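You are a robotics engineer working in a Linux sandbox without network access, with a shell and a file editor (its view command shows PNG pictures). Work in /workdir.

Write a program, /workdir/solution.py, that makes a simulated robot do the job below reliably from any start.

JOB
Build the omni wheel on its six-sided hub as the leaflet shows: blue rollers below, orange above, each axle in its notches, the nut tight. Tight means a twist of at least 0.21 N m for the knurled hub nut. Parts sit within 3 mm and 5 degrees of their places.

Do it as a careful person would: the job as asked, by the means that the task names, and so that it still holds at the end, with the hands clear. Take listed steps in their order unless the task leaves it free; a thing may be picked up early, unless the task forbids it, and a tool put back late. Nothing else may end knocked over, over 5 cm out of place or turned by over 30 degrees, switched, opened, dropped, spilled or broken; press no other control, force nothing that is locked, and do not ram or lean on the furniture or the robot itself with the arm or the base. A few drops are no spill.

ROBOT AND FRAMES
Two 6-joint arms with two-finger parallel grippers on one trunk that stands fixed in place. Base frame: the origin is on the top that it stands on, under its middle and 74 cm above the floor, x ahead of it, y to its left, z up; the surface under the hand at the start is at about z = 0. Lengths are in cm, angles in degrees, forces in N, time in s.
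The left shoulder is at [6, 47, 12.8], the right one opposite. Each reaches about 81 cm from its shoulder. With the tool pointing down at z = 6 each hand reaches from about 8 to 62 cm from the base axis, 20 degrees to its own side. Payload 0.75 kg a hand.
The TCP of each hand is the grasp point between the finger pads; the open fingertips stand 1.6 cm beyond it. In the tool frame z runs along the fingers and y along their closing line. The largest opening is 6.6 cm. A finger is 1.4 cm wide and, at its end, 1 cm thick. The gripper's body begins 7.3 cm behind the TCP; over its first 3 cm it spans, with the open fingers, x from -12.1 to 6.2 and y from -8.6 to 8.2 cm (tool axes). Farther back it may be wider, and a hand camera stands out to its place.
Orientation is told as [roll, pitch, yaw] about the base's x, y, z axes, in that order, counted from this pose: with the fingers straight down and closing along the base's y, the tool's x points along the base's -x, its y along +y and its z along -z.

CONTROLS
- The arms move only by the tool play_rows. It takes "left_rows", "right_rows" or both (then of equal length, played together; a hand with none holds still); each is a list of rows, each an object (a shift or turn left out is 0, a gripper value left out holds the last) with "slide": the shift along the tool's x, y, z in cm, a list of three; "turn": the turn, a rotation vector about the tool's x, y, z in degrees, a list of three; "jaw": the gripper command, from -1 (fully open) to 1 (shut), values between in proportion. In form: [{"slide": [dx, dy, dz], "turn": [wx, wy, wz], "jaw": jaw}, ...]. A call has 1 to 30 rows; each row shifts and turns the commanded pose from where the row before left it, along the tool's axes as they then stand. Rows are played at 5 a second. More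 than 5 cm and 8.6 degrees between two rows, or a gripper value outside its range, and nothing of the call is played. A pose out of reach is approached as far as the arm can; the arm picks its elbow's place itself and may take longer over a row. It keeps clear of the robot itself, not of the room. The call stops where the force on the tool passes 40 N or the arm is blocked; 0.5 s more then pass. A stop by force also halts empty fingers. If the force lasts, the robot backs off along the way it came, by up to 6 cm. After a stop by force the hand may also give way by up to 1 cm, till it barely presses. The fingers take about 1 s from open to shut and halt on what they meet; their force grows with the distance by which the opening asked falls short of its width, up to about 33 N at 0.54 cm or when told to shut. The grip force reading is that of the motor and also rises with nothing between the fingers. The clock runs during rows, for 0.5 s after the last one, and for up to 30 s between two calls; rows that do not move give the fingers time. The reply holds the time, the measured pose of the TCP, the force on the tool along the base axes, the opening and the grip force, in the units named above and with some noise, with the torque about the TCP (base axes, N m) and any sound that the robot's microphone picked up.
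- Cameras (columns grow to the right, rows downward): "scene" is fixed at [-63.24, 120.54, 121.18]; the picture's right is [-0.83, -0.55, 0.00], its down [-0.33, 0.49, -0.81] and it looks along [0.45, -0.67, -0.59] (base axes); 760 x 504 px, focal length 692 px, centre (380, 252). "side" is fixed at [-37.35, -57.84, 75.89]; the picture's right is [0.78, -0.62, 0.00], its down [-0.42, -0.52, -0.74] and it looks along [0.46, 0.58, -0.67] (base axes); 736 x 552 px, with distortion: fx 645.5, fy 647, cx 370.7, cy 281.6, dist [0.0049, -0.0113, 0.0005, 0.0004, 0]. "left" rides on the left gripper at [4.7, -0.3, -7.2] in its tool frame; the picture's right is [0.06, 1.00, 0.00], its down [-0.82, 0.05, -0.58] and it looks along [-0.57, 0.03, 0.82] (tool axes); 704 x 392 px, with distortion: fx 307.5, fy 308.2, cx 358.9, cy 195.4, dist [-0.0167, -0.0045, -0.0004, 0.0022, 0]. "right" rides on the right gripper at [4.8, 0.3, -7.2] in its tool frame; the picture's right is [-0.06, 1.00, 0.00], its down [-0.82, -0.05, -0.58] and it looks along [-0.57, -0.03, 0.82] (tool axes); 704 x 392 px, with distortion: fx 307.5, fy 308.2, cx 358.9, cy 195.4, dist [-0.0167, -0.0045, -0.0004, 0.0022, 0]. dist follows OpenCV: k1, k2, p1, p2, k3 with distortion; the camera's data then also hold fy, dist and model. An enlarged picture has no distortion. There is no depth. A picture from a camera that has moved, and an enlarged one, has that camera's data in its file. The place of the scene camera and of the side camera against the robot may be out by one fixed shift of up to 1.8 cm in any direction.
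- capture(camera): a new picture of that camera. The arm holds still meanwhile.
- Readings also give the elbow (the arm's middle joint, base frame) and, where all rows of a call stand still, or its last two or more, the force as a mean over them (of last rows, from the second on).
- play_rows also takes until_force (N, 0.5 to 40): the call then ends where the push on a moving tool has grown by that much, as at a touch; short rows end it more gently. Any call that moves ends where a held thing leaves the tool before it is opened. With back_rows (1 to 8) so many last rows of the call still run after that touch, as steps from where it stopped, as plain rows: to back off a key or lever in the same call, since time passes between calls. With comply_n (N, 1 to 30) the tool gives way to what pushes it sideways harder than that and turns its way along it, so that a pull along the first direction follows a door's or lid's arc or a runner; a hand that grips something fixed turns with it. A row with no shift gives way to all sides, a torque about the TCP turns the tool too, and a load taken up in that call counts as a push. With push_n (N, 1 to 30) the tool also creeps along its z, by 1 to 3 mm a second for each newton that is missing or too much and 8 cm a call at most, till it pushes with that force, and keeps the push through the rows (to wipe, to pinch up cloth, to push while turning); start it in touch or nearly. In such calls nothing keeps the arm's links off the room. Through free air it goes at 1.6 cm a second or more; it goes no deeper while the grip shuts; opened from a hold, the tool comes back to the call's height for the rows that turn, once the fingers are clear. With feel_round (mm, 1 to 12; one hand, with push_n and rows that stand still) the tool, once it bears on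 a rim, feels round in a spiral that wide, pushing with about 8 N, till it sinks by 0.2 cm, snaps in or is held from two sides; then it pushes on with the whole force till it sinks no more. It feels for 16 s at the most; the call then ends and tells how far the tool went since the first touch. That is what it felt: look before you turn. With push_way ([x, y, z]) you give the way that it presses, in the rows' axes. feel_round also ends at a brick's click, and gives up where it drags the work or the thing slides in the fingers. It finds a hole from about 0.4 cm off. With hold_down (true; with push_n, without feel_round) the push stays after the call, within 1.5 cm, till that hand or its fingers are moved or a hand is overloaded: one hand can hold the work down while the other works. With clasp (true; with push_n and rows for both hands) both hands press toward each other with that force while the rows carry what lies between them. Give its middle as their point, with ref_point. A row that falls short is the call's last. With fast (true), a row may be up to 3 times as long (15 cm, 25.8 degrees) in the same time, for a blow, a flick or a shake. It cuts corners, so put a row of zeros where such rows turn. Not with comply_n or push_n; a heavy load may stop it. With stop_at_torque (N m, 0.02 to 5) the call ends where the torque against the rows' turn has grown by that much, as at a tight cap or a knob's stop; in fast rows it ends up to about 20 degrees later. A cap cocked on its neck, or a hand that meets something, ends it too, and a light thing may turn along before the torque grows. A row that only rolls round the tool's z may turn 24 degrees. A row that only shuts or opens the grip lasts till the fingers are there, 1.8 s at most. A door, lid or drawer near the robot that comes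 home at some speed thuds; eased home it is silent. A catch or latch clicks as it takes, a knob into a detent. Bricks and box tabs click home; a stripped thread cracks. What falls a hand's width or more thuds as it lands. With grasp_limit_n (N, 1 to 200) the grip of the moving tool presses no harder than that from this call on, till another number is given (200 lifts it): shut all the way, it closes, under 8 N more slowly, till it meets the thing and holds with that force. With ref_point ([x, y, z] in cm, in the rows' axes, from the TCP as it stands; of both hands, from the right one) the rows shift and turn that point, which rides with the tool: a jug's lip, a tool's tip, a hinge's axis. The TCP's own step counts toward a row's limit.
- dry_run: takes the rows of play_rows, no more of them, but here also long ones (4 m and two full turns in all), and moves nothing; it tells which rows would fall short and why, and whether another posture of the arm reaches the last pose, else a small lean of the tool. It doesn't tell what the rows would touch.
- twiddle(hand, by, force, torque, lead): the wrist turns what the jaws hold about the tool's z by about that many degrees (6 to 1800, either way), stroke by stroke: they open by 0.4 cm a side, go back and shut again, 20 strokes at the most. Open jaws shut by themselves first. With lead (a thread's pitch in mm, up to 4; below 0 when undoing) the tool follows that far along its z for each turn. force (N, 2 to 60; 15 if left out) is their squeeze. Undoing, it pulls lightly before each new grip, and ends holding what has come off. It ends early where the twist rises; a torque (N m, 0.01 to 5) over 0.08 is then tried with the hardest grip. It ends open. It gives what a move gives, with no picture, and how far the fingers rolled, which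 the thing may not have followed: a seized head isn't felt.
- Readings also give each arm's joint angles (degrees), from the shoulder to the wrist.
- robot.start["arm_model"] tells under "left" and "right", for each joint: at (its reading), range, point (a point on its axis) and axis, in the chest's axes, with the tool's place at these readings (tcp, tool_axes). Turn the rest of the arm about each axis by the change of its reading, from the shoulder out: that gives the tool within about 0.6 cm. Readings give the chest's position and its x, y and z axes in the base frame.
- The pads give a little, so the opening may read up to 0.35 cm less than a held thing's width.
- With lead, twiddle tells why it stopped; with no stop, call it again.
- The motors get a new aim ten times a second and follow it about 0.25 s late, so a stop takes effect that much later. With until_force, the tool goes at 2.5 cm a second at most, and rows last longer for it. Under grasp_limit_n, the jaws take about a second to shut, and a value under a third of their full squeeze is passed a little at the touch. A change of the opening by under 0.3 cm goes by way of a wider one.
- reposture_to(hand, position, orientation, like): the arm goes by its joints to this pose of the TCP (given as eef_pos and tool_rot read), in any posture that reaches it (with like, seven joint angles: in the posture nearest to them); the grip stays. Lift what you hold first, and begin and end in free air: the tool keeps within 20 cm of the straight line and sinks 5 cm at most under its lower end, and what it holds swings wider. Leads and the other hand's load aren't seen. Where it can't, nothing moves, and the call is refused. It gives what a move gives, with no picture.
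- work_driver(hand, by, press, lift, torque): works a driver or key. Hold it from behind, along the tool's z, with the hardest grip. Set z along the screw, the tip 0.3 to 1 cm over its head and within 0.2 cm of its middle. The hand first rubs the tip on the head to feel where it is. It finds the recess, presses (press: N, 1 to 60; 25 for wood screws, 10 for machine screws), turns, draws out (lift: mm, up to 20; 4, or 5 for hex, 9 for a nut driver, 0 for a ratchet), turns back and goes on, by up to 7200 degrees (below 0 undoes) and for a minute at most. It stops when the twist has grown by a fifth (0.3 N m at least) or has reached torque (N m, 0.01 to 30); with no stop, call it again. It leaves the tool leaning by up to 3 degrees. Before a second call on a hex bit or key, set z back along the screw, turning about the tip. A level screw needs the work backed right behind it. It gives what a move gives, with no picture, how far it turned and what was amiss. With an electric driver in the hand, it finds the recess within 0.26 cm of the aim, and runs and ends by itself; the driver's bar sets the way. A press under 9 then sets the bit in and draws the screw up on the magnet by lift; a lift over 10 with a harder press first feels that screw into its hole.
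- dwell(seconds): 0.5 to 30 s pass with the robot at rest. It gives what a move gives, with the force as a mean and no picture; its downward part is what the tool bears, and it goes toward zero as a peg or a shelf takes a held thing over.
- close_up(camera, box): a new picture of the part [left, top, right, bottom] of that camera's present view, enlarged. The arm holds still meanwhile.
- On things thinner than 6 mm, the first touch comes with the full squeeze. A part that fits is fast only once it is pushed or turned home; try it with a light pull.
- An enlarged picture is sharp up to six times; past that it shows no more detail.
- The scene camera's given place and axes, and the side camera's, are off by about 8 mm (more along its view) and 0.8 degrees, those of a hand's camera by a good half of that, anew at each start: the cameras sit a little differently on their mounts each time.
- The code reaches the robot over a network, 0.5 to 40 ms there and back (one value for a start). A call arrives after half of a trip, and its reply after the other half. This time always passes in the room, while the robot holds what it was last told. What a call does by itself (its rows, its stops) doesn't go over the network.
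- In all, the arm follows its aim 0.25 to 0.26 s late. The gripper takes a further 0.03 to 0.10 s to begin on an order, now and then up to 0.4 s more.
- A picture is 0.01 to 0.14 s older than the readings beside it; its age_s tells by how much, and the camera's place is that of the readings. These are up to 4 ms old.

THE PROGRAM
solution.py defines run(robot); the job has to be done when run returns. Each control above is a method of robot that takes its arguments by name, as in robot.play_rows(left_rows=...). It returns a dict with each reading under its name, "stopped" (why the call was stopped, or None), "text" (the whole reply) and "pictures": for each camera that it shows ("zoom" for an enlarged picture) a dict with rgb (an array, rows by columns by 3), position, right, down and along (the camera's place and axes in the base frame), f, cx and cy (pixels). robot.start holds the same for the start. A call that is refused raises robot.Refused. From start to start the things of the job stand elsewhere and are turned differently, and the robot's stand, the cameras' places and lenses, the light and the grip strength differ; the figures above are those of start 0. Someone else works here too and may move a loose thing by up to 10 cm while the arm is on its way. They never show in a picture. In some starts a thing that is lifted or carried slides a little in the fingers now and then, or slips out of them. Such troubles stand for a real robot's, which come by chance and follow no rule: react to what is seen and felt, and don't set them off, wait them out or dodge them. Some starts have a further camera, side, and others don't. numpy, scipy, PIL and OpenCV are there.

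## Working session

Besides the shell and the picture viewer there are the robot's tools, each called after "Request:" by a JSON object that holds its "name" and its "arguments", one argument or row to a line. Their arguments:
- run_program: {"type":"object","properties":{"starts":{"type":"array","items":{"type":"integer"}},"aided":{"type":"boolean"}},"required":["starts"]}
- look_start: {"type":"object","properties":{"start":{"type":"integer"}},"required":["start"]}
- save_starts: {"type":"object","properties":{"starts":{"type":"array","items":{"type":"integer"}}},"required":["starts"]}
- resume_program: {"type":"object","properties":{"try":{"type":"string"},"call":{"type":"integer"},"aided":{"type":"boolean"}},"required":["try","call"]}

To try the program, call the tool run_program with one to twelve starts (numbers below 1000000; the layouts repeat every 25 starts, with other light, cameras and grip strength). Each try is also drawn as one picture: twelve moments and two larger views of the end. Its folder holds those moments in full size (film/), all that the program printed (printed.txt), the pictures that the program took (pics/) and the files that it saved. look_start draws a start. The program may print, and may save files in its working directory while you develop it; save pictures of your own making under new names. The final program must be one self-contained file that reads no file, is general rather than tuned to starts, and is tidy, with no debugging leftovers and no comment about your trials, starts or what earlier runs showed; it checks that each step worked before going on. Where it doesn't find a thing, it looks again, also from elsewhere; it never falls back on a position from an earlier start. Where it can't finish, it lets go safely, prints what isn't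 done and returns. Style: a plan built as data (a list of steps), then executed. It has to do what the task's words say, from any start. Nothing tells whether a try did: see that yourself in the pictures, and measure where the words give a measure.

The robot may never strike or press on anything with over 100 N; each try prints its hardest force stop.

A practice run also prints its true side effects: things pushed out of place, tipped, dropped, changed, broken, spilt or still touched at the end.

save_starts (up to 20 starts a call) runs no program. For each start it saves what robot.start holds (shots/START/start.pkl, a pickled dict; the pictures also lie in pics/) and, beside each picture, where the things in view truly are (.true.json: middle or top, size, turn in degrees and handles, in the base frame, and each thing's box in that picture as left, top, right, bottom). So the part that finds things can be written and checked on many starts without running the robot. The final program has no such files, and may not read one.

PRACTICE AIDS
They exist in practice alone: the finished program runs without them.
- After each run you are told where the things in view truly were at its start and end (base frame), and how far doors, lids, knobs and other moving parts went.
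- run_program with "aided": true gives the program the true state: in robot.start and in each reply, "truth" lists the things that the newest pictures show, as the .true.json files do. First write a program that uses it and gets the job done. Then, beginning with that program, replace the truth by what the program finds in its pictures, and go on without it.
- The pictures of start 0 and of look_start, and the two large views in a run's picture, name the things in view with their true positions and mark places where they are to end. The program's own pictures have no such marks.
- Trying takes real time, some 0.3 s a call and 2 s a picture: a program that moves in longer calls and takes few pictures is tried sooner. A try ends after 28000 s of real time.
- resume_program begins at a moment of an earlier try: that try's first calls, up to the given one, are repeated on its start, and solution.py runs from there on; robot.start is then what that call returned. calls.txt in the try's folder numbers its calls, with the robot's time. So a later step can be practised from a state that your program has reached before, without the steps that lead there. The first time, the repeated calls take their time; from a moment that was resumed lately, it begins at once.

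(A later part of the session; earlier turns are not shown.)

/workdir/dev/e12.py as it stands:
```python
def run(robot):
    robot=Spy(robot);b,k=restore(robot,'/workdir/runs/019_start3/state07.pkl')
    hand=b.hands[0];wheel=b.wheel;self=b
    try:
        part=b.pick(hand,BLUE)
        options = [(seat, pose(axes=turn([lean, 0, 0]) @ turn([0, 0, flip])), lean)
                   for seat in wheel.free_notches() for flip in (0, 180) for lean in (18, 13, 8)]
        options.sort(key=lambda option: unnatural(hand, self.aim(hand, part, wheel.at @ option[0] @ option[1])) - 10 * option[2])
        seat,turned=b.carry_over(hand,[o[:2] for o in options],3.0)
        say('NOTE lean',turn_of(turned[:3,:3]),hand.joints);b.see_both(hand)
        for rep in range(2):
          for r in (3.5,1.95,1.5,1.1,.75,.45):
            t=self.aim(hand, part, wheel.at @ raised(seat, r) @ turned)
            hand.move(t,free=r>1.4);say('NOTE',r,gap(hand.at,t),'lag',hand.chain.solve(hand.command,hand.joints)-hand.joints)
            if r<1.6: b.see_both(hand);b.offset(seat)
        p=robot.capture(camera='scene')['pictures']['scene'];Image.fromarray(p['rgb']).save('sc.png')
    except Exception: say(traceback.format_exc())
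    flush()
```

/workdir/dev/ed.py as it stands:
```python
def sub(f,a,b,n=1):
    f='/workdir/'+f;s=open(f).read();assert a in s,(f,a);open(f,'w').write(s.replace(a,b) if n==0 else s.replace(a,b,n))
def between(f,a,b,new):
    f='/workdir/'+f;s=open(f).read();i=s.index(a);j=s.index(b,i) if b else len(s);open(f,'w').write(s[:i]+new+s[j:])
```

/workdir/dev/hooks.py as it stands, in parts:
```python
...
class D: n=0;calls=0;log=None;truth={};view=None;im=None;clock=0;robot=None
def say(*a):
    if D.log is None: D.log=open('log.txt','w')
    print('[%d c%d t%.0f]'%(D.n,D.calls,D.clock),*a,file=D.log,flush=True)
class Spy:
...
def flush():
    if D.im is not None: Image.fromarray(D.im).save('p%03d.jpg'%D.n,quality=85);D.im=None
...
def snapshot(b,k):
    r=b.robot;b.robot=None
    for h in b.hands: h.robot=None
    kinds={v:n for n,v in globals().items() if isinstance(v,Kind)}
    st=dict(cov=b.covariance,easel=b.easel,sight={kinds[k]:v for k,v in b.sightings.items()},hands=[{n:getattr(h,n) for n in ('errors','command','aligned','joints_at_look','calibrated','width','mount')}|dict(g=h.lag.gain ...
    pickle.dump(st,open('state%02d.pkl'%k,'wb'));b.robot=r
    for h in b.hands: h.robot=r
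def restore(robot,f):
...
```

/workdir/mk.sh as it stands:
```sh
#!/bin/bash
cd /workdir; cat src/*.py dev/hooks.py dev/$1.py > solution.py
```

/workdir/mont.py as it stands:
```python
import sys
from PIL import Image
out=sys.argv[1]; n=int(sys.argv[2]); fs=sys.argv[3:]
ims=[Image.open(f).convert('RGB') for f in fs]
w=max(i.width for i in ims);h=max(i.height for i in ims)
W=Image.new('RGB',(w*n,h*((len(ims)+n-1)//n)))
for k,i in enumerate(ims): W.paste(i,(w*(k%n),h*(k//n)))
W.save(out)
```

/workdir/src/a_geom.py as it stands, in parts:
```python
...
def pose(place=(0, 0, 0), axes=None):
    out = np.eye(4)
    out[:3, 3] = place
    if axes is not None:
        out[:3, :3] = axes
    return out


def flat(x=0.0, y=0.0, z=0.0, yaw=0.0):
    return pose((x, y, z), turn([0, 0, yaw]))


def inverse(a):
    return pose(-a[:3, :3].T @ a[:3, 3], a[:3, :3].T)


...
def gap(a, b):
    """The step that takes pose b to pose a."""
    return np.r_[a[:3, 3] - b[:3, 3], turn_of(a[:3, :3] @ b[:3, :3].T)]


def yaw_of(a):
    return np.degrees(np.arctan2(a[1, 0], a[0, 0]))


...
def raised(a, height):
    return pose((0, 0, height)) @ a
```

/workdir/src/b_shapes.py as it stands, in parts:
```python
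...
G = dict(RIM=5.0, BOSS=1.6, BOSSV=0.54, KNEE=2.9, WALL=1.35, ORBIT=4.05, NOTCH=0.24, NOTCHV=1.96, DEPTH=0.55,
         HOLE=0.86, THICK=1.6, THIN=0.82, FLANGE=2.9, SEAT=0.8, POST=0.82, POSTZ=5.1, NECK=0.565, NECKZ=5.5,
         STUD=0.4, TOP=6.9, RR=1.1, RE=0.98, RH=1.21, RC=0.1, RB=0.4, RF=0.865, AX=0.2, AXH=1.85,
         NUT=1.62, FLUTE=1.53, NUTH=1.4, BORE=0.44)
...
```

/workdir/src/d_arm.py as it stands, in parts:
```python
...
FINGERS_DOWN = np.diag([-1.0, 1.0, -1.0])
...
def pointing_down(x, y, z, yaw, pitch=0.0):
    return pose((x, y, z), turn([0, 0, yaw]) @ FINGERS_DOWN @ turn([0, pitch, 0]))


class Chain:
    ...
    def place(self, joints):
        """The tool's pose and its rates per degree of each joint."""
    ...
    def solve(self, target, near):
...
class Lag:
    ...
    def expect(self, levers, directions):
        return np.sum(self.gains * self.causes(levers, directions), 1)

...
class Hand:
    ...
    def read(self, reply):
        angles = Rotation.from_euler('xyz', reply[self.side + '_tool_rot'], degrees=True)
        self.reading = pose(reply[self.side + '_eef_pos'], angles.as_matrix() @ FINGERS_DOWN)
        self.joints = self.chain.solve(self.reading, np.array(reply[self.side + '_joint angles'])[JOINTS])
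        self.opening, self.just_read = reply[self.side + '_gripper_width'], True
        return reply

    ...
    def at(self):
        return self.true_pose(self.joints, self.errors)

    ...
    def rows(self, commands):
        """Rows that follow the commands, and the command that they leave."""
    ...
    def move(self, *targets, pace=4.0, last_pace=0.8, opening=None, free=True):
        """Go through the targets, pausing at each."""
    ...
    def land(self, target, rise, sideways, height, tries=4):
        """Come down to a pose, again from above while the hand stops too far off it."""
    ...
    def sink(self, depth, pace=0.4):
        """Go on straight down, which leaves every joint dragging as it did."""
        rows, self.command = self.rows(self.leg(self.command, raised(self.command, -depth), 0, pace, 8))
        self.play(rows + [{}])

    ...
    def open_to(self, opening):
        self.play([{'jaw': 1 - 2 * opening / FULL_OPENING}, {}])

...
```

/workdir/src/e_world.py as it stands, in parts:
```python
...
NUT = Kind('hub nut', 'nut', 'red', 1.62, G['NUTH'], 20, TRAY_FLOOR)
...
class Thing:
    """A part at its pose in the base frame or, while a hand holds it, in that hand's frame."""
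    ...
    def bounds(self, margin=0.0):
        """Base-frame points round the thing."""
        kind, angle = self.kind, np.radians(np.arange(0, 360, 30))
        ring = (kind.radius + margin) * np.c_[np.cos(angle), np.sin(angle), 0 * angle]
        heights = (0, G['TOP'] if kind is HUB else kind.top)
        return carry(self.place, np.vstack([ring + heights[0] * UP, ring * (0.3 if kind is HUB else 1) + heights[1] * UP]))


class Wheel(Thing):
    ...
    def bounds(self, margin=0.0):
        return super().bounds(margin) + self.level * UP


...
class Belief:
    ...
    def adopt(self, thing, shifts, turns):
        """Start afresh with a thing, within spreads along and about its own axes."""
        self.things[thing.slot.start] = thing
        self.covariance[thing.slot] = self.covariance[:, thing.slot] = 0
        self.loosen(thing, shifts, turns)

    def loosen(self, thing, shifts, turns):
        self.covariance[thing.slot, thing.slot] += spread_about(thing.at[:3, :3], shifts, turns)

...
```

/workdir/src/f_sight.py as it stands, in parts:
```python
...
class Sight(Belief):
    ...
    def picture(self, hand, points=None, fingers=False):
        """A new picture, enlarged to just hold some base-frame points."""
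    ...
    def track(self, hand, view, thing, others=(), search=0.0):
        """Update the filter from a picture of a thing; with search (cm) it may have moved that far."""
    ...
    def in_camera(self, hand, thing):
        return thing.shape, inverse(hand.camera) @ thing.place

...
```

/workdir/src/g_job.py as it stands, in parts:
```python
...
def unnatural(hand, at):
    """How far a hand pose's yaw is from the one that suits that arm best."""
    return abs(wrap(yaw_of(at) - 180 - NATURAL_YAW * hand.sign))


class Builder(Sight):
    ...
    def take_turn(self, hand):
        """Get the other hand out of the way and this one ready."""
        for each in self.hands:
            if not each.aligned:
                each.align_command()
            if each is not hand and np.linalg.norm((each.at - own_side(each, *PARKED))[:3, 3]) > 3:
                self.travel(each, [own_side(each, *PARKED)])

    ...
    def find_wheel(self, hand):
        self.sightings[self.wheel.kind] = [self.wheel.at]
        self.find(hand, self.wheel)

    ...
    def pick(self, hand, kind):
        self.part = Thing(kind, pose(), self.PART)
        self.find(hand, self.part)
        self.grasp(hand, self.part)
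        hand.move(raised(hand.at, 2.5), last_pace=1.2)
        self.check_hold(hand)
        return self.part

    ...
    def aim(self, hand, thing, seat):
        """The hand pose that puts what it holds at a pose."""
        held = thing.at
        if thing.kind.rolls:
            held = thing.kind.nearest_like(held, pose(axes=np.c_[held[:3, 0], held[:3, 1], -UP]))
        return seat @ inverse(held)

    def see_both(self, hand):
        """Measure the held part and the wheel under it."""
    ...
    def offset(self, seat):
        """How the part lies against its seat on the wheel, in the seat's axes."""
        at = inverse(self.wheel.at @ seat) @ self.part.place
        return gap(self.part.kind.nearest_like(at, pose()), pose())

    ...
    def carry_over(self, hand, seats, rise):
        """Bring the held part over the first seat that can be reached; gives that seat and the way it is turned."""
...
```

View /workdir/v/m.png

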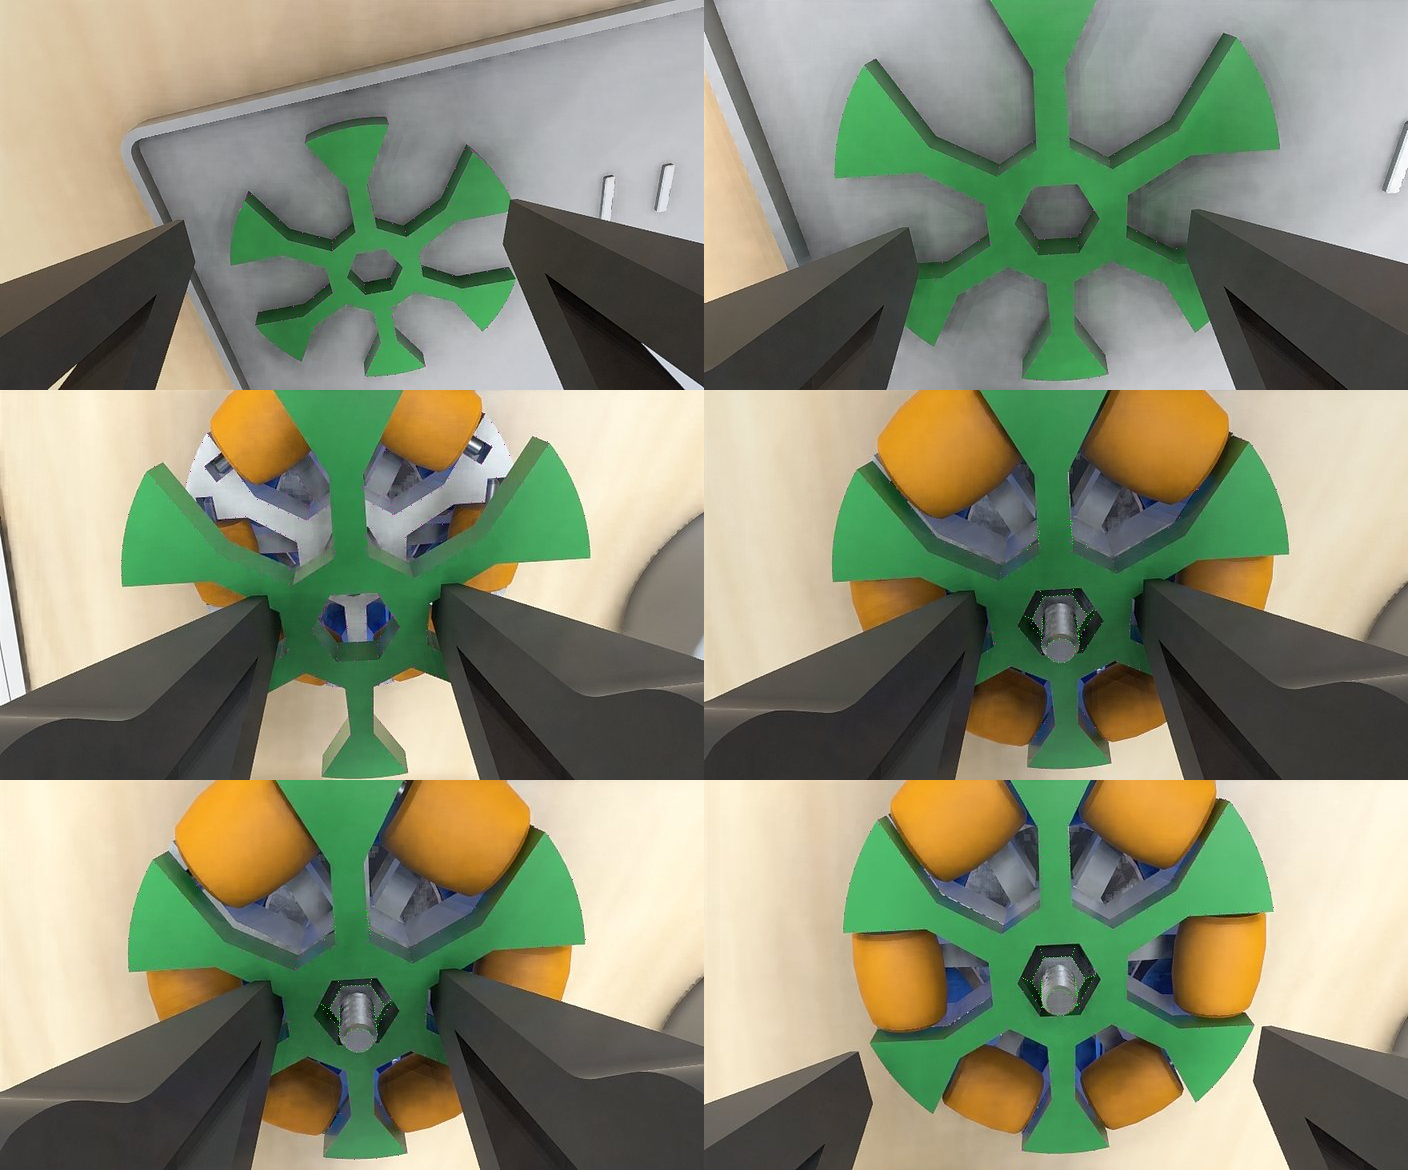

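```bash
cd /workdir; python - <<'E'
import sys;sys.path.insert(0,'dev')
from ed import *
sub('dev/hooks.py',"def run(robot):","""def begin(robot):
    robot=Spy(robot)
    return robot,restore(robot,open('/workdir/dev/RESUME').read().strip())[0]
def run(robot):""")
E
cat > dev/e13.py <<'E'
def nut_truth():
    say('TRUTH',[(t['name'][:7],t['centre'],t['yaw'],t['tilt']) for t in D.truth if 'roller' not in t['name']])
def run(robot):
    robot,b=begin(robot)
    try:
        hand,wheel=b.hands[0],b.wheel
        b.take_turn(hand);b.find_wheel(hand)
        part=b.pick(hand,NUT)
        seat=flat(z=G['TOP'])
        turns=sorted((flat(yaw=20*k) for k in range(18)),key=lambda t:unnatural(hand,b.aim(hand,part,wheel.at@t)))
        _,turned=b.carry_over(hand,[(seat,t) for t in turns],2.0)
        b.see_both(hand)
        say('nut in hand',gap(part.at,pose(axes=FINGERS_DOWN)),'roll axis',hand.roll_axis)
        for _ in range(5):
            hover=b.aim(hand,part,wheel.at@raised(seat,.5)@turned)
            hand.move(raised(hover,1.2));hand.land(hover,1.2,.06,.25);b.see_both(hand)
            if np.hypot(*b.offset(seat)[:2])<.1:break
        hand.sink(b.offset(seat)[2]+.35);b.see_both(hand);b.offset(seat);nut_truth()
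        snapshot(b,19)
        for k in range(3):
            r=hand.read(robot.twiddle(hand='left',by=720,force=20,torque=.3,lead=1.25));say(r['text'])
            b.picture(hand,wheel.bounds(1));nut_truth();say(hand.at[:3,3])
    except Exception: say(traceback.format_exc());print(traceback.format_exc()[-100:])
    flush()
E
echo /workdir/runs/023_start3/state18.pkl > dev/RESUME; ./mk.sh e13; tail -2 runs/023_start3/calls.txt
```

```text
481 557.2 s play_rows
482 557.2 s close_upTraceback (most recent call last):
  File "<stdin>", line 3, in <module>
  File "/workdir/dev/ed.py", line 2, in sub
    f='/workdir/'+f;s=open(f).read();assert a in s,(f,a);open(f,'w').write(s.replace(a,b) if n==0 else s.replace(a,b,n))
                                            ^^^^^^
AssertionError: ('/workdir/dev/hooks.py', 'def run(robot):')
```

Request:
{"name": "resume_program", "arguments": {
  "try": "023_start3",
  "call": 482,
  "aided": true
}}

```text
start 3: the program crashed; ended at 558 s after 0 calls; force stops 0; side effects: none; picture: runs/024_start3/film.png
truly, at the start (base frame, cm): six-sided hub middle [17.4, -1.0, 3.5], turned -77.0 degrees; lower carrier middle [18.2, 21.8, 1.2], turned -83.0 degrees; middle carrier middle [16.5, -14.5, 1.6], turned -82.0 degrees; star cover middle [18.3, -27.0, 0.8], turned -82.0 degrees; blue roller middle [3.1, 32.8, 1.5], turned -83.0 degrees; blue roller middle [4.0, 25.9, 1.5], turned -83.0 degrees; blue roller middle [4.9, 18.9, 1.5], turned -83.0 degrees; blue roller middle [7.9, 33.4, 1.5], turned -83.0 degrees; blue roller middle [8.8, 26.5, 1.5], turned -83.0 degrees; blue roller middle [9.7, 19.5, 1.5], turned -83.0 degrees; orange roller middle [3.0, -15.8, 1.5], turned -82.0 degrees; orange roller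 middle [4.0, -22.7, 1.5], turned -82.0 degrees; orange roller middle [5.0, -29.6, 1.5], turned -82.0 degrees; orange roller middle [7.7, -15.1, 1.5], turned -82.0 degrees; orange roller middle [8.7, -22.0, 1.5], turned -82.0 degrees; orange roller middle [9.7, -29.0, 1.5], turned -82.0 degrees
truly, at the end (base frame, cm): six-sided hub middle [17.6, -1.3, 3.5], turned -77.0 degrees; lower carrier middle [17.6, -1.2, 1.6], turned -78.0 degrees; middle carrier middle [17.6, -1.3, 3.6], turned -78.0 degrees; star cover middle [17.6, -1.3, 5.3], turned -77.0 degrees; blue roller middle [16.8, 2.7, 2.0], turned -169.0 degrees; blue roller middle [18.3, -5.1, 2.0], turned -169.0 degrees; blue roller middle [20.6, 1.4, 2.0], turned -48.0 degrees; blue roller middle [13.8, 0.0, 2.0], turned -108.0 degrees; blue roller middle [14.6, -3.9, 2.0], turned -48.0 degrees; blue roller middle [21.3, -2.5, 2.0], turned -109.0 degrees; orange roller middle [16.3, -5.1, 4.4], turned -18.0 degrees; orange roller middle [18.7, 2.5, 4.4], turned -18.0 degrees; orange roller middle [14.9, 1.6, 4.4], turned -138.0 degrees; orange roller middle [21.5, -0.4, 4.4], turned -78.0 degrees; orange roller middle [13.7, -2.1, 4.4], turned -78.0 degrees; orange roller middle [20.3, -4.2, 4.4], turned -138.0 degrees
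Traceback (most recent call last):
  File "solution.py", line 1546, in run
    robot,b=begin(robot)
            ^^^^^
NameError: name 'begin' is not defined
```

```bash
cd /workdir; cat >> dev/hooks.py <<'E'
def begin(robot):
    robot=Spy(robot)
    return robot,restore(robot,open('/workdir/dev/RESUME').read().strip())[0]
E
./mk.sh e13
```

```text
(no output)
```

Request:
{"name": "resume_program", "arguments": {
  "try": "023_start3",
  "call": 482,
  "aided": true
}}

```text
start 3: the program ran to its end; ended at 773 s after 50 calls; force stops 0; side effects: none; picture: runs/025_start3/film.png
truly, at the start (base frame, cm): six-sided hub middle [17.4, -1.0, 3.5], turned -77.0 degrees; lower carrier middle [18.2, 21.8, 1.2], turned -83.0 degrees; middle carrier middle [16.5, -14.5, 1.6], turned -82.0 degrees; star cover middle [18.3, -27.0, 0.8], turned -82.0 degrees; blue roller middle [3.1, 32.8, 1.5], turned -83.0 degrees; blue roller middle [4.0, 25.9, 1.5], turned -83.0 degrees; blue roller middle [4.9, 18.9, 1.5], turned -83.0 degrees; blue roller middle [7.9, 33.4, 1.5], turned -83.0 degrees; blue roller middle [8.8, 26.5, 1.5], turned -83.0 degrees; blue roller middle [9.7, 19.5, 1.5], turned -83.0 degrees; orange roller middle [3.0, -15.8, 1.5], turned -82.0 degrees; orange roller middle [4.0, -22.7, 1.5], turned -82.0 degrees; orange roller middle [5.0, -29.6, 1.5], turned -82.0 degrees; orange roller middle [7.7, -15.1, 1.5], turned -82.0 degrees; orange roller middle [8.7, -22.0, 1.5], turned -82.0 degrees; orange roller middle [9.7, -29.0, 1.5], turned -82.0 degrees
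truly, at the end (base frame, cm): six-sided hub middle [20.2, 2.9, 3.5], turned -160.0 degrees; lower carrier middle [20.2, 2.9, 1.6], turned -160.0 degrees; middle carrier middle [20.2, 2.9, 3.6], turned -158.0 degrees; star cover middle [20.2, 2.9, 5.3], turned -156.0 degrees; blue roller middle [16.5, 1.5, 2.0], turned 111.0 degrees; blue roller middle [23.2, 0.3, 2.0], turned -129.0 degrees; blue roller middle [20.9, 6.8, 2.0], turned 170.0 degrees; blue roller middle [17.1, 5.4, 2.0], turned -129.0 degrees; blue roller middle [19.5, -1.0, 2.0], turned 170.0 degrees; orange roller middle [16.2, 3.4, 4.4], turned -98.0 degrees; orange roller middle [24.2, 2.4, 4.4], turned -97.0 degrees; orange roller middle [22.6, 6.1, 4.4], turned 142.0 degrees; orange roller middle [21.7, -0.8, 4.4], turned -157.0 degrees; orange roller middle [18.6, 6.6, 4.4], turned -157.0 degrees; orange roller middle [17.8, -0.3, 4.4], turned 143.0 degrees; knurled hub nut middle [20.2, 2.9, 6.9], turned -137.0 degrees
```

```bash
cd /workdir; grep -vE "  fit|track|recognise|joint angles|elbow|^right_|chest" runs/025_start3/log.txt | cut -c1-330 | tail -70; ls runs/025_start3/p0*.jpg | tail -6 | xargs python mont.py v/m.png 2
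```

```text
[7 c507 t584]  move l [16.3 33.3  1. ] yaw -80 miss [ 0.11  0.18 -0.06]
[7 c508 t585]  move l [16.3 33.3  2.5] yaw -80 miss [-0.04 -0.03  0.09]
[7 c509 t587]  move l [16.3 33.3  1. ] yaw -80 miss [-0.08  0.05  0.03]
[7 c510 t588] grasp hub nut w 3.11 in hand [-0.14  0.    0.53]
[7 c511 t589]  move l [16.2 33.3  3.5] yaw -80 miss [ 0.16 -0.01  0.07]
[7 c513 t593]  move l [17.  -1.4  9.5] yaw -98 miss [ 0.27  0.14 -0.18]
[8 c514 t593] see_both in hand [-0.13 -0.    0.44] w 3.11 wheel [16.97 -1.54  0.03] 42.5
[8 c514 t593] nut in hand [-0.13 -0.    0.44 -0.09  0.25  0.32] roll axis [-0.08  0.   -0.  ]
[8 c515 t595]  move l [17.  -1.4  9.1] yaw -97 miss [ 0.04 -0.02  0.06]
[8 c516 t596]  move l [17.  -1.4  7.9] yaw -97 miss [ 0.02 -0.17 -0.13]
[8 c517 t598]  move l [17.  -1.4  9.1] yaw -97 miss [-0.07 -0.08 -0.06]
[8 c518 t599]  move l [17.  -1.4  7.9] yaw -97 miss [-0.06 -0.03 -0.02]
[9 c519 t599] see_both in hand [-0.15  0.01  0.45] w 3.11 wheel [16.97 -1.52  0.03] 42.5
[9 c519 t599] OFFSET [-0.1  -0.02  0.47 -0.5   0.19  0.3 ]
[9 c520 t601]  move l [17.  -1.4  9.1] yaw -97 miss [0.1  0.03 0.03]
[9 c521 t602]  move l [17.  -1.4  7.9] yaw -97 miss [ 0.08 -0.07  0.08]
[9 c522 t604]  move l [17.  -1.4  9.1] yaw -97 miss [ 0.01 -0.04 -0.14]
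[9 c523 t606]  move l [17.  -1.4  7.9] yaw -97 miss [-0.04  0.03  0.01]
[10 c524 t606] see_both in hand [-0.15  0.01  0.46] w 3.11 wheel [16.99 -1.52  0.04] 42.4
[10 c524 t606] OFFSET [-0.01  0.05  0.49  0.03 -0.05 -0.  ]
[10 c524 t606] OFFSET [-0.01  0.05  0.49  0.03 -0.05 -0.  ]
[11 c526 t607] see_both in hand [-0.16  0.    0.46] w 3.11 wheel [16.97 -1.52  0.04] 42.4
[11 c526 t607] OFFSET [ 0.03  0.02 -0.5   0.16  0.2  -0.05]
[11 c526 t607] TRUTH [('six-sid', [17.5, -1.3, 3.5], -77.0, 0), ('lower c', [17.5, -1.2, 1.6], -78.0, 0), ('middle ', [17.5, -1.3, 3.6], -78.0, 0), ('star co', [17.5, -1.3, 5.3], -78.0, 0)]
[11 c527 t679] clock: 678.6
left_eef_pos: [17.15, -1.74, 8.79]
left_tool_rot: [-0.1, 0.8, 128.3]
left_wrist_force: [1.2, -4.5, 0.5]
left_mean force: [1.17, -4.42, 0.61]
left_moment: [0.08, -0.03, 0.03]
left_gripper_width: 6.55
left_gripper_force: 0.0
fingers rolled: 605.0
strokes: 5
[12 c528 t679] TRUTH [('six-sid', [17.9, -1.3, 3.5], -120.0, 0), ('lower c', [17.9, -1.3, 1.6], -121.0, 0), ('middle ', [17.9, -1.3, 3.6], -121.0, 0), ('star co', [17.9, -1.3, 5.3], -121.0, 0)]
[12 c528 t679] [17.08 -1.4   7.32]
[12 c529 t747] clock: 747.2
left_eef_pos: [17.29, -2.13, 7.19]
left_tool_rot: [-0.1, 1.0, 130.5]
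left_wrist_force: [0.4, -0.3, 1.1]
left_mean force: [0.05, 0.71, 1.18]
left_moment: [0.0, -0.07, 0.05]
left_gripper_width: 6.56
left_gripper_force: 0.0
fingers rolled: 540.0
strokes: 4
[13 c530 t747] TRUTH [('six-sid', [18.5, -1.8, 3.5], -176.0, 0), ('lower c', [18.5, -1.8, 1.6], -177.0, 0), ('middle ', [18.5, -1.9, 3.6], -177.0, 0), ('star co', [18.4, -1.8, 5.3], -177.0, 0)]
[13 c530 t747] [17.23 -1.8   5.72]
[13 c531 t773] !! twiddle the grip shut on nothing clock: 773.4
left_eef_pos: [17.61, -2.01, 7.28]
left_tool_rot: [0.3, -0.7, -49.7]
left_wrist_force: [-0.5, 1.3, -0.9]
left_mean force: [-0.37, 1.36, 0.06]
left_moment: [-0.01, -0.02, -0.05]
left_gripper_width: 0.0
left_gripper_force: 3.1
l
[13 c531 t773] clock: 773.4
left_eef_pos: [17.61, -2.01, 7.28]
left_tool_rot: [0.3, -0.7, -49.7]
left_wrist_force: [-0.5, 1.3, -0.9]
left_mean force: [-0.37, 1.36, 0.06]
left_moment: [-0.01, -0.02, -0.05]
left_gripper_width: 0.0
left_gripper_force: 3.1
fingers rolled: 0.0
strokes: 0
stopped: the grip shut on nothing
[14 c532 t773] TRUTH [('six-sid', [20.2, 2.9, 3.5], -160.0, 0), ('lower c', [20.2, 2.9, 1.6], -160.0, 0), ('middle ', [20.2, 2.9, 3.6], -158.0, 0), ('star co', [20.2, 2.9, 5.3], -156.0, 0)]
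[14 c532 t773] [17.44 -1.54  5.81]
```

View /workdir/v/m.png

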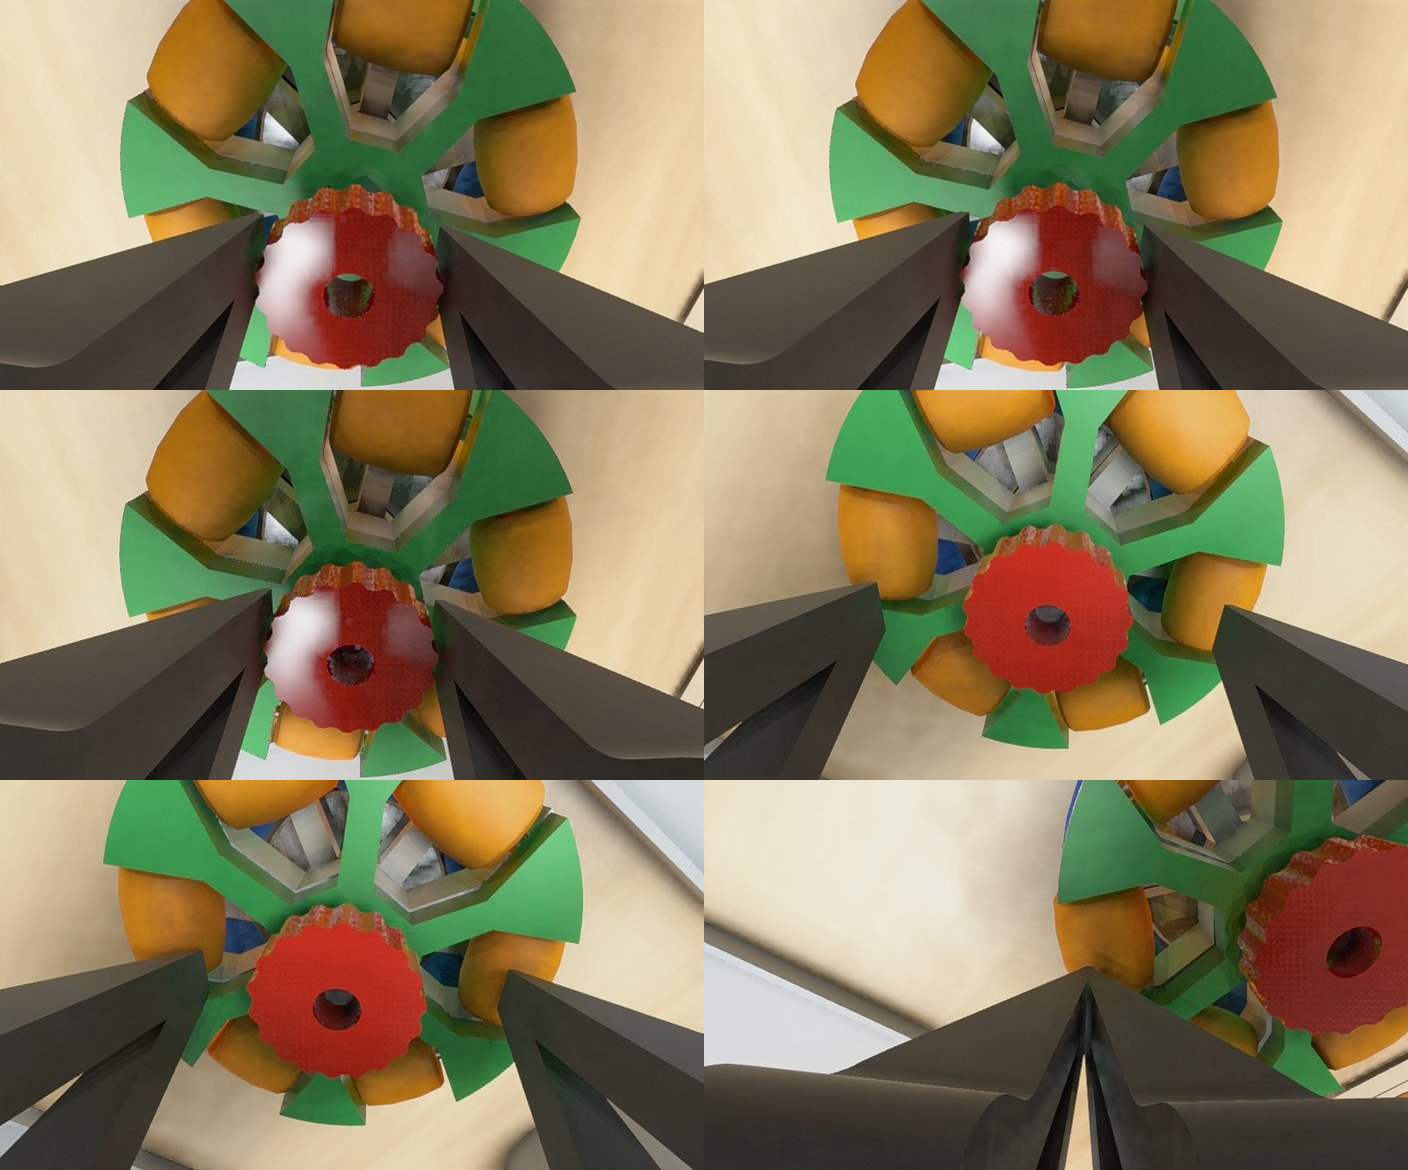

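```bash
cd /workdir; cat > dev/e14.py <<'E'
def nut_truth():
    say('TRUTH',[(t['name'][:3],t['centre'],t['yaw']) for t in D.truth if 'roller' not in t['name']])
def brief(r):
    say('R',' | '.join(l.replace('left_','') for l in r['text'].split('\n') if not l.startswith(('right','chest','left_elbow','left_tool','left_wrist')))[:420])
def run(robot):
    robot,b=begin(robot)
    try:
        hand,wheel=b.hands[0],b.wheel
        say(hand.chain.ranges[5],hand.joints[5])
        P=lambda rows,**k:hand.read(robot.play_rows(left_rows=rows,**k))
        def turnrows(a): 
            n=int(abs(a)/23.9)+1;return [{'turn':[0,0,round(a/n,1)]}]*n
        brief(P([{}]*6,push_n=6));say(hand.at[:3,3])
        for k in range(7):
            brief(P(turnrows(144)+[{}]*2,push_n=8));say(hand.at[:3,3]);nut_truth()
            brief(P([{'jaw':1-2*4.4/6.6},{}]));say(hand.at[:3,3])
            b.picture(hand,wheel.bounds(1))
            P(turnrows(-144)+[{}]);say(hand.at[:3,3])
            P([{'jaw':1},{}]);say(hand.at[:3,3],hand.opening)
        snapshot(b,20)
    except Exception: say(traceback.format_exc());print(traceback.format_exc()[-100:])
    flush()
E
echo /workdir/runs/025_start3/state19.pkl > dev/RESUME; ./mk.sh e14
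```

```text
(no output)
```

Request:
{"name": "resume_program", "arguments": {
  "try": "025_start3",
  "call": 526,
  "aided": true
}}

```text
start 3: the program ran to its end; ended at 658 s after 37 calls; force stops 0; side effects: omni cover is still touched; omni nut is still touched; picture: runs/026_start3/film.png
truly, at the start (base frame, cm): six-sided hub middle [17.4, -1.0, 3.5], turned -77.0 degrees; lower carrier middle [18.2, 21.8, 1.2], turned -83.0 degrees; middle carrier middle [16.5, -14.5, 1.6], turned -82.0 degrees; star cover middle [18.3, -27.0, 0.8], turned -82.0 degrees; blue roller middle [3.1, 32.8, 1.5], turned -83.0 degrees; blue roller middle [4.0, 25.9, 1.5], turned -83.0 degrees; blue roller middle [4.9, 18.9, 1.5], turned -83.0 degrees; blue roller middle [7.9, 33.4, 1.5], turned -83.0 degrees; blue roller middle [8.8, 26.5, 1.5], turned -83.0 degrees; blue roller middle [9.7, 19.5, 1.5], turned -83.0 degrees; orange roller middle [3.0, -15.8, 1.5], turned -82.0 degrees; orange roller middle [4.0, -22.7, 1.5], turned -82.0 degrees; orange roller middle [5.0, -29.6, 1.5], turned -82.0 degrees; orange roller middle [7.7, -15.1, 1.5], turned -82.0 degrees; orange roller middle [8.7, -22.0, 1.5], turned -82.0 degrees; orange roller middle [9.7, -29.0, 1.5], turned -82.0 degrees
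truly, at the end (base frame, cm): six-sided hub middle [17.2, -2.9, 3.5], turned -11.0 degrees; lower carrier middle [17.2, -2.9, 1.6], turned -6.0 degrees; middle carrier middle [17.2, -2.9, 3.6], turned -6.0 degrees; star cover middle [17.2, -2.9, 5.3], turned -8.0 degrees; blue roller middle [13.2, -2.5, 2.0], turned -97.0 degrees; blue roller middle [21.1, -3.2, 2.0], turned -96.0 degrees; blue roller middle [15.5, 0.8, 2.0], turned 24.0 degrees; blue roller middle [14.8, -6.1, 2.0], turned -36.0 degrees; blue roller middle [18.7, -6.5, 2.0], turned 24.0 degrees; blue roller middle [19.5, 0.4, 2.0], turned -36.0 degrees; orange roller middle [20.3, -5.3, 4.4], turned 52.0 degrees; orange roller middle [14.0, -0.4, 4.4], turned 53.0 degrees; orange roller middle [13.5, -4.4, 4.4], turned -67.0 degrees; orange roller middle [17.7, 1.1, 4.4], turned -7.0 degrees; orange roller middle [16.6, -6.8, 4.4], turned -6.0 degrees; orange roller middle [20.9, -1.4, 4.4], turned -67.0 degrees
```

```bash
cd /workdir; cut -c1-330 runs/026_start3/log.txt | head -32; grep TRUTH runs/026_start3/log.txt | cut -c1-200; ls runs/026_start3/p0*.jpg | head -4 | xargs python mont.py v/m.png 2
```

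```text
[0 c527 t608] [-175.  175.] -17.75333274832724
[0 c528 t610] R clock: 610.0 | eef_pos: [17.09, -1.76, 8.38] | mean force: [0.17, 0.68, 7.58] | moment: [0.08, -0.02, 0.02] | gripper_width: 3.09 | gripper_force: 31.0 | joint angles: [77.1, 31.0, 0.0, 72.7, 0.2, 75.4, -17.8] | left joints allow a turn about the tool's z of: [150.0, -190.0]
[0 c528 t610] [16.96 -1.29  6.91]
[0 c529 t612] R clock: 612.3 | eef_pos: [17.12, -2.0, 8.3] | mean force: [0.6, -2.59, 7.36] | moment: [0.18, -0.07, 0.08] | gripper_width: 3.09 | gripper_force: 30.8 | joint angles: [77.1, 30.8, 0.0, 73.1, 0.3, 74.2, -161.9] | left joints allow a turn about the tool's z of: [10.0, -330.0]
[0 c529 t612] [17.03 -1.7   6.82]
[0 c529 t612] TRUTH [('six', [17.5, -1.2, 3.5], -77.0), ('low', [17.5, -1.2, 1.6], -79.0), ('mid', [17.5, -1.3, 3.6], -78.0), ('sta', [17.5, -1.3, 5.3], -78.0)]
[0 c530 t614] R clock: 613.5 | eef_pos: [17.06, -1.79, 7.78] | mean force: [0.5, -0.97, 2.86] | moment: [0.04, 0.04, 0.03] | gripper_width: 4.41 | gripper_force: 0.0 | joint angles: [77.1, 31.2, 0.0, 73.5, 0.3, 74.2, -162.0] | left joints allow a turn about the tool's z of: [10.0, -330.0]
[0 c530 t614] [16.96 -1.47  6.3 ]
[1 c532 t616] [16.84 -1.11  6.03]
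[1 c533 t617] [16.89 -1.16  6.05] 3.11
[1 c534 t619] R clock: 619.4 | eef_pos: [17.11, -2.17, 7.44] | mean force: [0.49, -2.39, 6.57] | moment: [0.11, 0.08, 0.06] | gripper_width: 3.1 | gripper_force: 31.4 | joint angles: [77.1, 31.3, 0.0, 74.0, 0.3, 72.4, -161.9] | left joints allow a turn about the tool's z of: [10.0, -330.0]
[1 c534 t619] [17.02 -1.89  5.96]
[1 c534 t619] TRUTH [('six', [17.5, -1.3, 3.5], -77.0), ('low', [17.4, -1.2, 1.6], -79.0), ('mid', [17.4, -1.3, 3.6], -78.0), ('sta', [17.4, -1.3, 5.3], -78.0)]
[1 c535 t620] R clock: 620.5 | eef_pos: [16.96, -2.07, 7.16] | mean force: [-0.35, -0.23, 5.87] | moment: [0.06, -0.13, 0.02] | gripper_width: 4.34 | gripper_force: 0.1 | joint angles: [77.3, 31.6, 0.0, 74.1, 0.4, 72.5, -162.1] | left joints allow a turn about the tool's z of: [10.0, -330.0]
[1 c535 t620] [16.86 -1.77  5.68]
[2 c537 t623] [16.84 -1.61  5.68]
[2 c538 t624] [16.56 -1.64  5.71] 3.09
[2 c539 t626] R clock: 626.2 | eef_pos: [16.42, -2.0, 7.17] | mean force: [-1.86, 1.5, 7.61] | moment: [-0.03, -0.13, 0.09] | gripper_width: 3.09 | gripper_force: 30.7 | joint angles: [77.8, 31.3, 0.0, 74.5, 0.4, 72.5, -161.8] | left joints allow a turn about the tool's z of: [10.0, -330.0]
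[2 c539 t626] [16.33 -1.7   5.69]
[2 c539 t626] TRUTH [('six', [16.6, -0.8, 3.5], -127.0), ('low', [16.6, -0.8, 1.6], -134.0), ('mid', [16.6, -0.8, 3.6], -133.0), ('sta', [16.6, -0.8, 5.3], -133.0)]
[2 c540 t627] R clock: 627.3 | eef_pos: [15.98, -2.22, 7.17] | mean force: [-2.19, 0.37, 5.98] | moment: [0.07, -0.04, 0.04] | gripper_width: 4.42 | gripper_force: 0.0 | joint angles: [78.3, 31.3, 0.0, 74.5, 0.6, 72.3, -161.8] | left joints allow a turn about the tool's z of: [10.0, -330.0]
[2 c540 t627] [15.89 -1.93  5.69]
[3 c542 t630] [16.48 -1.75  5.68]
[3 c543 t631] [16.35 -1.78  5.66] 2.99
[3 c544 t633] R clock: 633.0 | eef_pos: [16.48, -2.02, 7.17] | mean force: [-1.63, 2.99, 7.59] | moment: [0.01, -0.21, 0.15] | gripper_width: 2.99 | gripper_force: 30.8 | joint angles: [77.8, 31.4, 0.0, 74.4, 0.4, 72.5, -161.5] | left joints allow a turn about the tool's z of: [10.0, -330.0]
[3 c544 t633] [16.39 -1.72  5.69]
[3 c544 t633] TRUTH [('six', [16.5, -0.6, 3.5], -134.0), ('low', [16.5, -0.6, 1.6], -137.0), ('mid', [16.5, -0.6, 3.6], -138.0), ('sta', [16.5, -0.6, 5.3], -138.0)]
[3 c545 t634] R clock: 634.2 | eef_pos: [16.09, -2.25, 7.16] | mean force: [-2.41, 0.53, 6.51] | moment: [0.04, -0.03, 0.07] | gripper_width: 4.36 | gripper_force: 0.1 | joint angles: [78.2, 31.4, 0.0, 74.4, 0.6, 72.2, -161.6] | left joints allow a turn about the tool's z of: [10.0, -330.0]
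[3 c545 t634] [15.99 -1.96  5.68]
[4 c547 t636] [16.28 -1.92  5.66]
[4 c548 t638] [16.19 -1.71  5.38] 2.92
[4 c549 t640] R clock: 639.8 | eef_pos: [16.46, -2.12, 6.83] | mean force: [-0.92, -0.54, 10.92] | moment: [0.18, -0.02, 0.11] | gripper_width: 2.92 | gripper_force: 30.6 | joint angles: [77.8, 31.7, 0.0, 74.5, 0.5, 72.0, -161.5] | left joints allow a turn about the tool's z of: [10.0, -330.0]
[0 c529 t612] TRUTH [('six', [17.5, -1.2, 3.5], -77.0), ('low', [17.5, -1.2, 1.6], -79.0), ('mid', [17.5, -1.3, 3.6], -78.0), ('sta', [17.5, -1.3, 5.3], -78.0)]
[1 c534 t619] TRUTH [('six', [17.5, -1.3, 3.5], -77.0), ('low', [17.4, -1.2, 1.6], -79.0), ('mid', [17.4, -1.3, 3.6], -78.0), ('sta', [17.4, -1.3, 5.3], -78.0)]
[2 c539 t626] TRUTH [('six', [16.6, -0.8, 3.5], -127.0), ('low', [16.6, -0.8, 1.6], -134.0), ('mid', [16.6, -0.8, 3.6], -133.0), ('sta', [16.6, -0.8, 5.3], -133.0)]
[3 c544 t633] TRUTH [('six', [16.5, -0.6, 3.5], -134.0), ('low', [16.5, -0.6, 1.6], -137.0), ('mid', [16.5, -0.6, 3.6], -138.0), ('sta', [16.5, -0.6, 5.3], -138.0)]
[4 c549 t640] TRUTH [('six', [16.3, -0.4, 3.5], -147.0), ('low', [16.3, -0.4, 1.6], -149.0), ('mid', [16.3, -0.4, 3.6], -149.0), ('sta', [16.3, -0.4, 5.3], -152.0)]
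[5 c554 t647] TRUTH [('six', [16.3, -0.4, 3.5], -148.0), ('low', [16.3, -0.4, 1.6], -149.0), ('mid', [16.3, -0.4, 3.6], -149.0), ('sta', [16.3, -0.4, 5.3], -152.0)]
[6 c559 t654] TRUTH [('six', [16.4, -0.6, 3.5], -147.0), ('low', [16.4, -0.5, 1.6], -148.0), ('mid', [16.4, -0.6, 3.6], -149.0), ('sta', [16.4, -0.6, 5.3], -152.0)]
```

View /workdir/v/m.png

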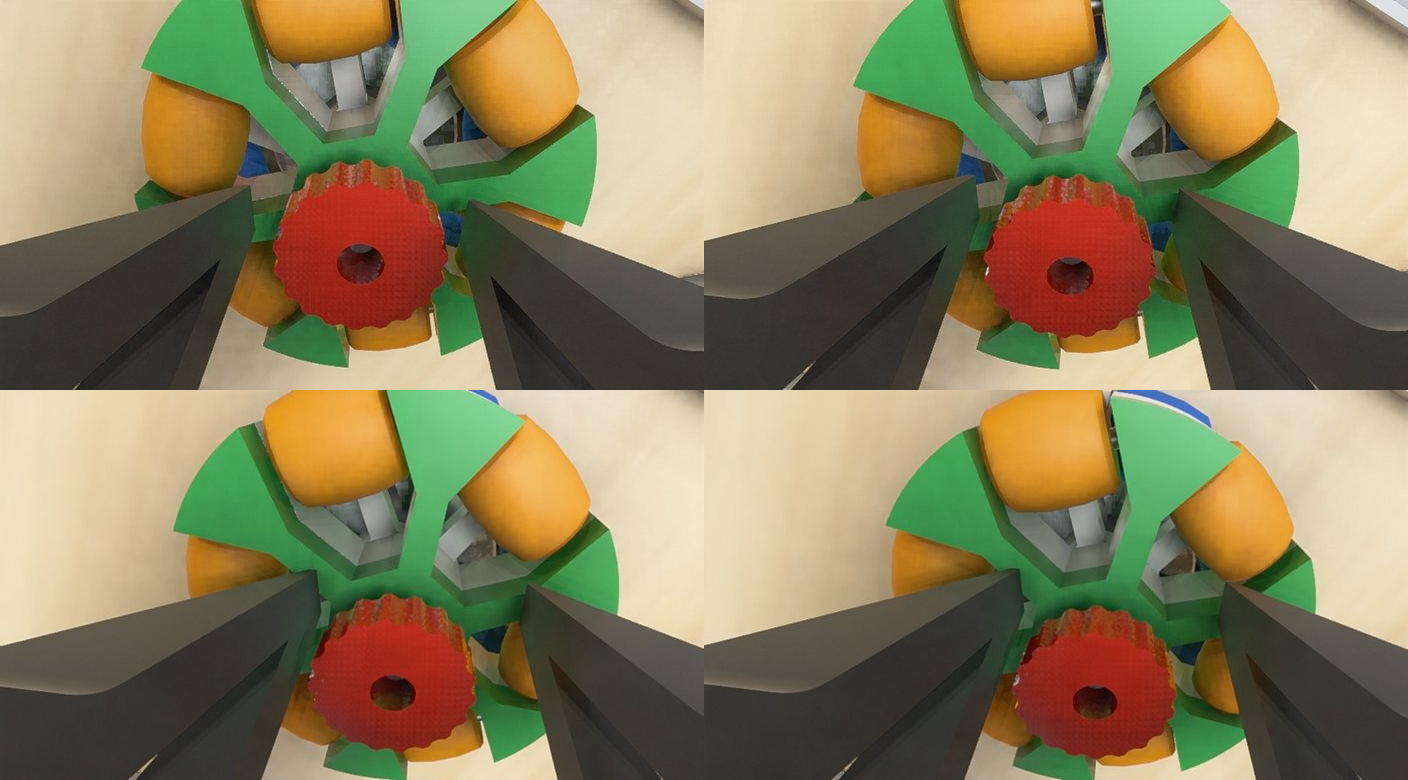

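```bash
cd /workdir; cat > dev/e15.py <<'E'
def nut_truth():
    say('TRUTH',[(t['name'][:3],t['centre'],t['yaw']) for t in D.truth if 'roller' not in t['name']])
def brief(hand,r):
    J=hand.chain.place(hand.joints)[1];F=np.array(r.get('left_mean force',r['left_wrist_force']));M=np.array(r['left_moment'])
    tau=J[:3].T@F/100*57.3+J[3:].T@M
    say('R',r['stopped'],'at',hand.at[:3,3],'tilt',gap(hand.at,pose(axes=flat(yaw=yaw_of(hand.at)-180)[:3,:3]@FINGERS_DOWN))[3:5],'F',F,'M',M,'dq',hand.chain.solve(hand.command,hand.joints)-hand.joints,'tau',tau)
def run(robot):
    robot,b=begin(robot)
    try:
        hand,wheel=b.hands[0],b.wheel
        nut=Thing(NUT,pose((-.16,0,.46),FINGERS_DOWN),b.PART);nut.holder=hand;b.part=nut;b.things[b.PART.start]=nut
        def go(cmds,**k):
            rows,hand.command=hand.rows(cmds);r=hand.read(robot.play_rows(left_rows=rows+[{}]*3,**k));brief(hand,r);return r
        def neutral():
            return hand.chain.place(hand.joints+hand.lag.expect(hand.chain.place(hand.joints)[1][2],np.zeros(6)))[0]
        go([hand.command]);stroke=72
        for k in range(16):
            say('STROKE',k)
            go([raised(hand.command,-.4*i) for i in range(1,4)])
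            r=go([hand.command@flat(yaw=stroke*i/10) for i in range(1,11)],stop_at_torque=.3);nut_truth()
            if r['stopped']: say(r['text']);break
            go([neutral()])
            nut.at,nut.holder=nut.place,None;b.adopt(nut,[.15]*3,[2,2,5])
            hand.open_to(5.2)
            start=pointing_down(*wheel.at[:2,3],nut.at[2,3]+.5,10)@pose(-hand.roll_axis)
            hand.move(raised(hand.at,1.),raised(start,1.5),pace=1,last_pace=1)
            b.loosen(wheel,[.2,.2,.03],[.2,.2,5])
            view=b.picture(hand,wheel.bounds(.5))
            f1=b.track(hand,view,wheel,[b.in_camera(hand,nut)],search=2);f2=b.track(hand,view,nut)
            say('NUT',(inverse(f1.at)@f2.at)[:3,3],'wheel',wheel.at[:3,3],yaw_of(wheel.at))
            start=pointing_down(*wheel.at[:2,3],nut.at[2,3]+.55,10)@pose(-hand.roll_axis)
            hand.land(start,1.5,.12,.15);before=hand.at;hand.open_to(0.)
            nut.at,nut.holder=inverse(before)@nut.at,hand;stroke=200
            snapshot(b,20+k)
    except Exception: say(traceback.format_exc());print(traceback.format_exc()[-100:])
    flush()
E
./mk.sh e15
```

```text
(no output)
```

Request:
{"name": "resume_program", "arguments": {
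  "try": "025_start3",
  "call": 526,
  "aided": true
}}

```text
start 3: the program ran to its end; ended at 967 s after 191 calls; force stops 0; side effects: omni nut is still touched; picture: runs/027_start3/film.png
truly, at the start (base frame, cm): six-sided hub middle [17.4, -1.0, 3.5], turned -77.0 degrees; lower carrier middle [18.2, 21.8, 1.2], turned -83.0 degrees; middle carrier middle [16.5, -14.5, 1.6], turned -82.0 degrees; star cover middle [18.3, -27.0, 0.8], turned -82.0 degrees; blue roller middle [3.1, 32.8, 1.5], turned -83.0 degrees; blue roller middle [4.0, 25.9, 1.5], turned -83.0 degrees; blue roller middle [4.9, 18.9, 1.5], turned -83.0 degrees; blue roller middle [7.9, 33.4, 1.5], turned -83.0 degrees; blue roller middle [8.8, 26.5, 1.5], turned -83.0 degrees; blue roller middle [9.7, 19.5, 1.5], turned -83.0 degrees; orange roller middle [3.0, -15.8, 1.5], turned -82.0 degrees; orange roller middle [4.0, -22.7, 1.5], turned -82.0 degrees; orange roller middle [5.0, -29.6, 1.5], turned -82.0 degrees; orange roller middle [7.7, -15.1, 1.5], turned -82.0 degrees; orange roller middle [8.7, -22.0, 1.5], turned -82.0 degrees; orange roller middle [9.7, -29.0, 1.5], turned -82.0 degrees
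truly, at the end (base frame, cm): six-sided hub middle [16.4, -4.8, 3.5], turned 141.0 degrees; lower carrier middle [16.4, -4.9, 1.6], turned 139.0 degrees; middle carrier middle [16.4, -4.8, 3.6], turned 140.0 degrees; star cover middle [16.4, -4.8, 5.3], turned 140.0 degrees; blue roller middle [19.5, -7.5, 2.0], turned 49.0 degrees; blue roller middle [13.4, -2.3, 2.0], turned 49.0 degrees; blue roller middle [15.7, -8.8, 2.0], turned 170.0 degrees; blue roller middle [20.2, -3.5, 2.0], turned 109.0 degrees; blue roller middle [17.2, -1.0, 2.0], turned 170.0 degrees; blue roller middle [12.7, -6.2, 2.0], turned 109.0 degrees; orange roller middle [15.0, -1.1, 4.4], turned -160.0 degrees; orange roller middle [17.8, -8.5, 4.4], turned -160.0 degrees; orange roller middle [20.3, -5.5, 4.4], turned 80.0 degrees; orange roller middle [13.9, -7.9, 4.4], turned 140.0 degrees; orange roller middle [19.0, -1.8, 4.4], turned 140.0 degrees; orange roller middle [12.5, -4.2, 4.4], turned 80.0 degrees
```

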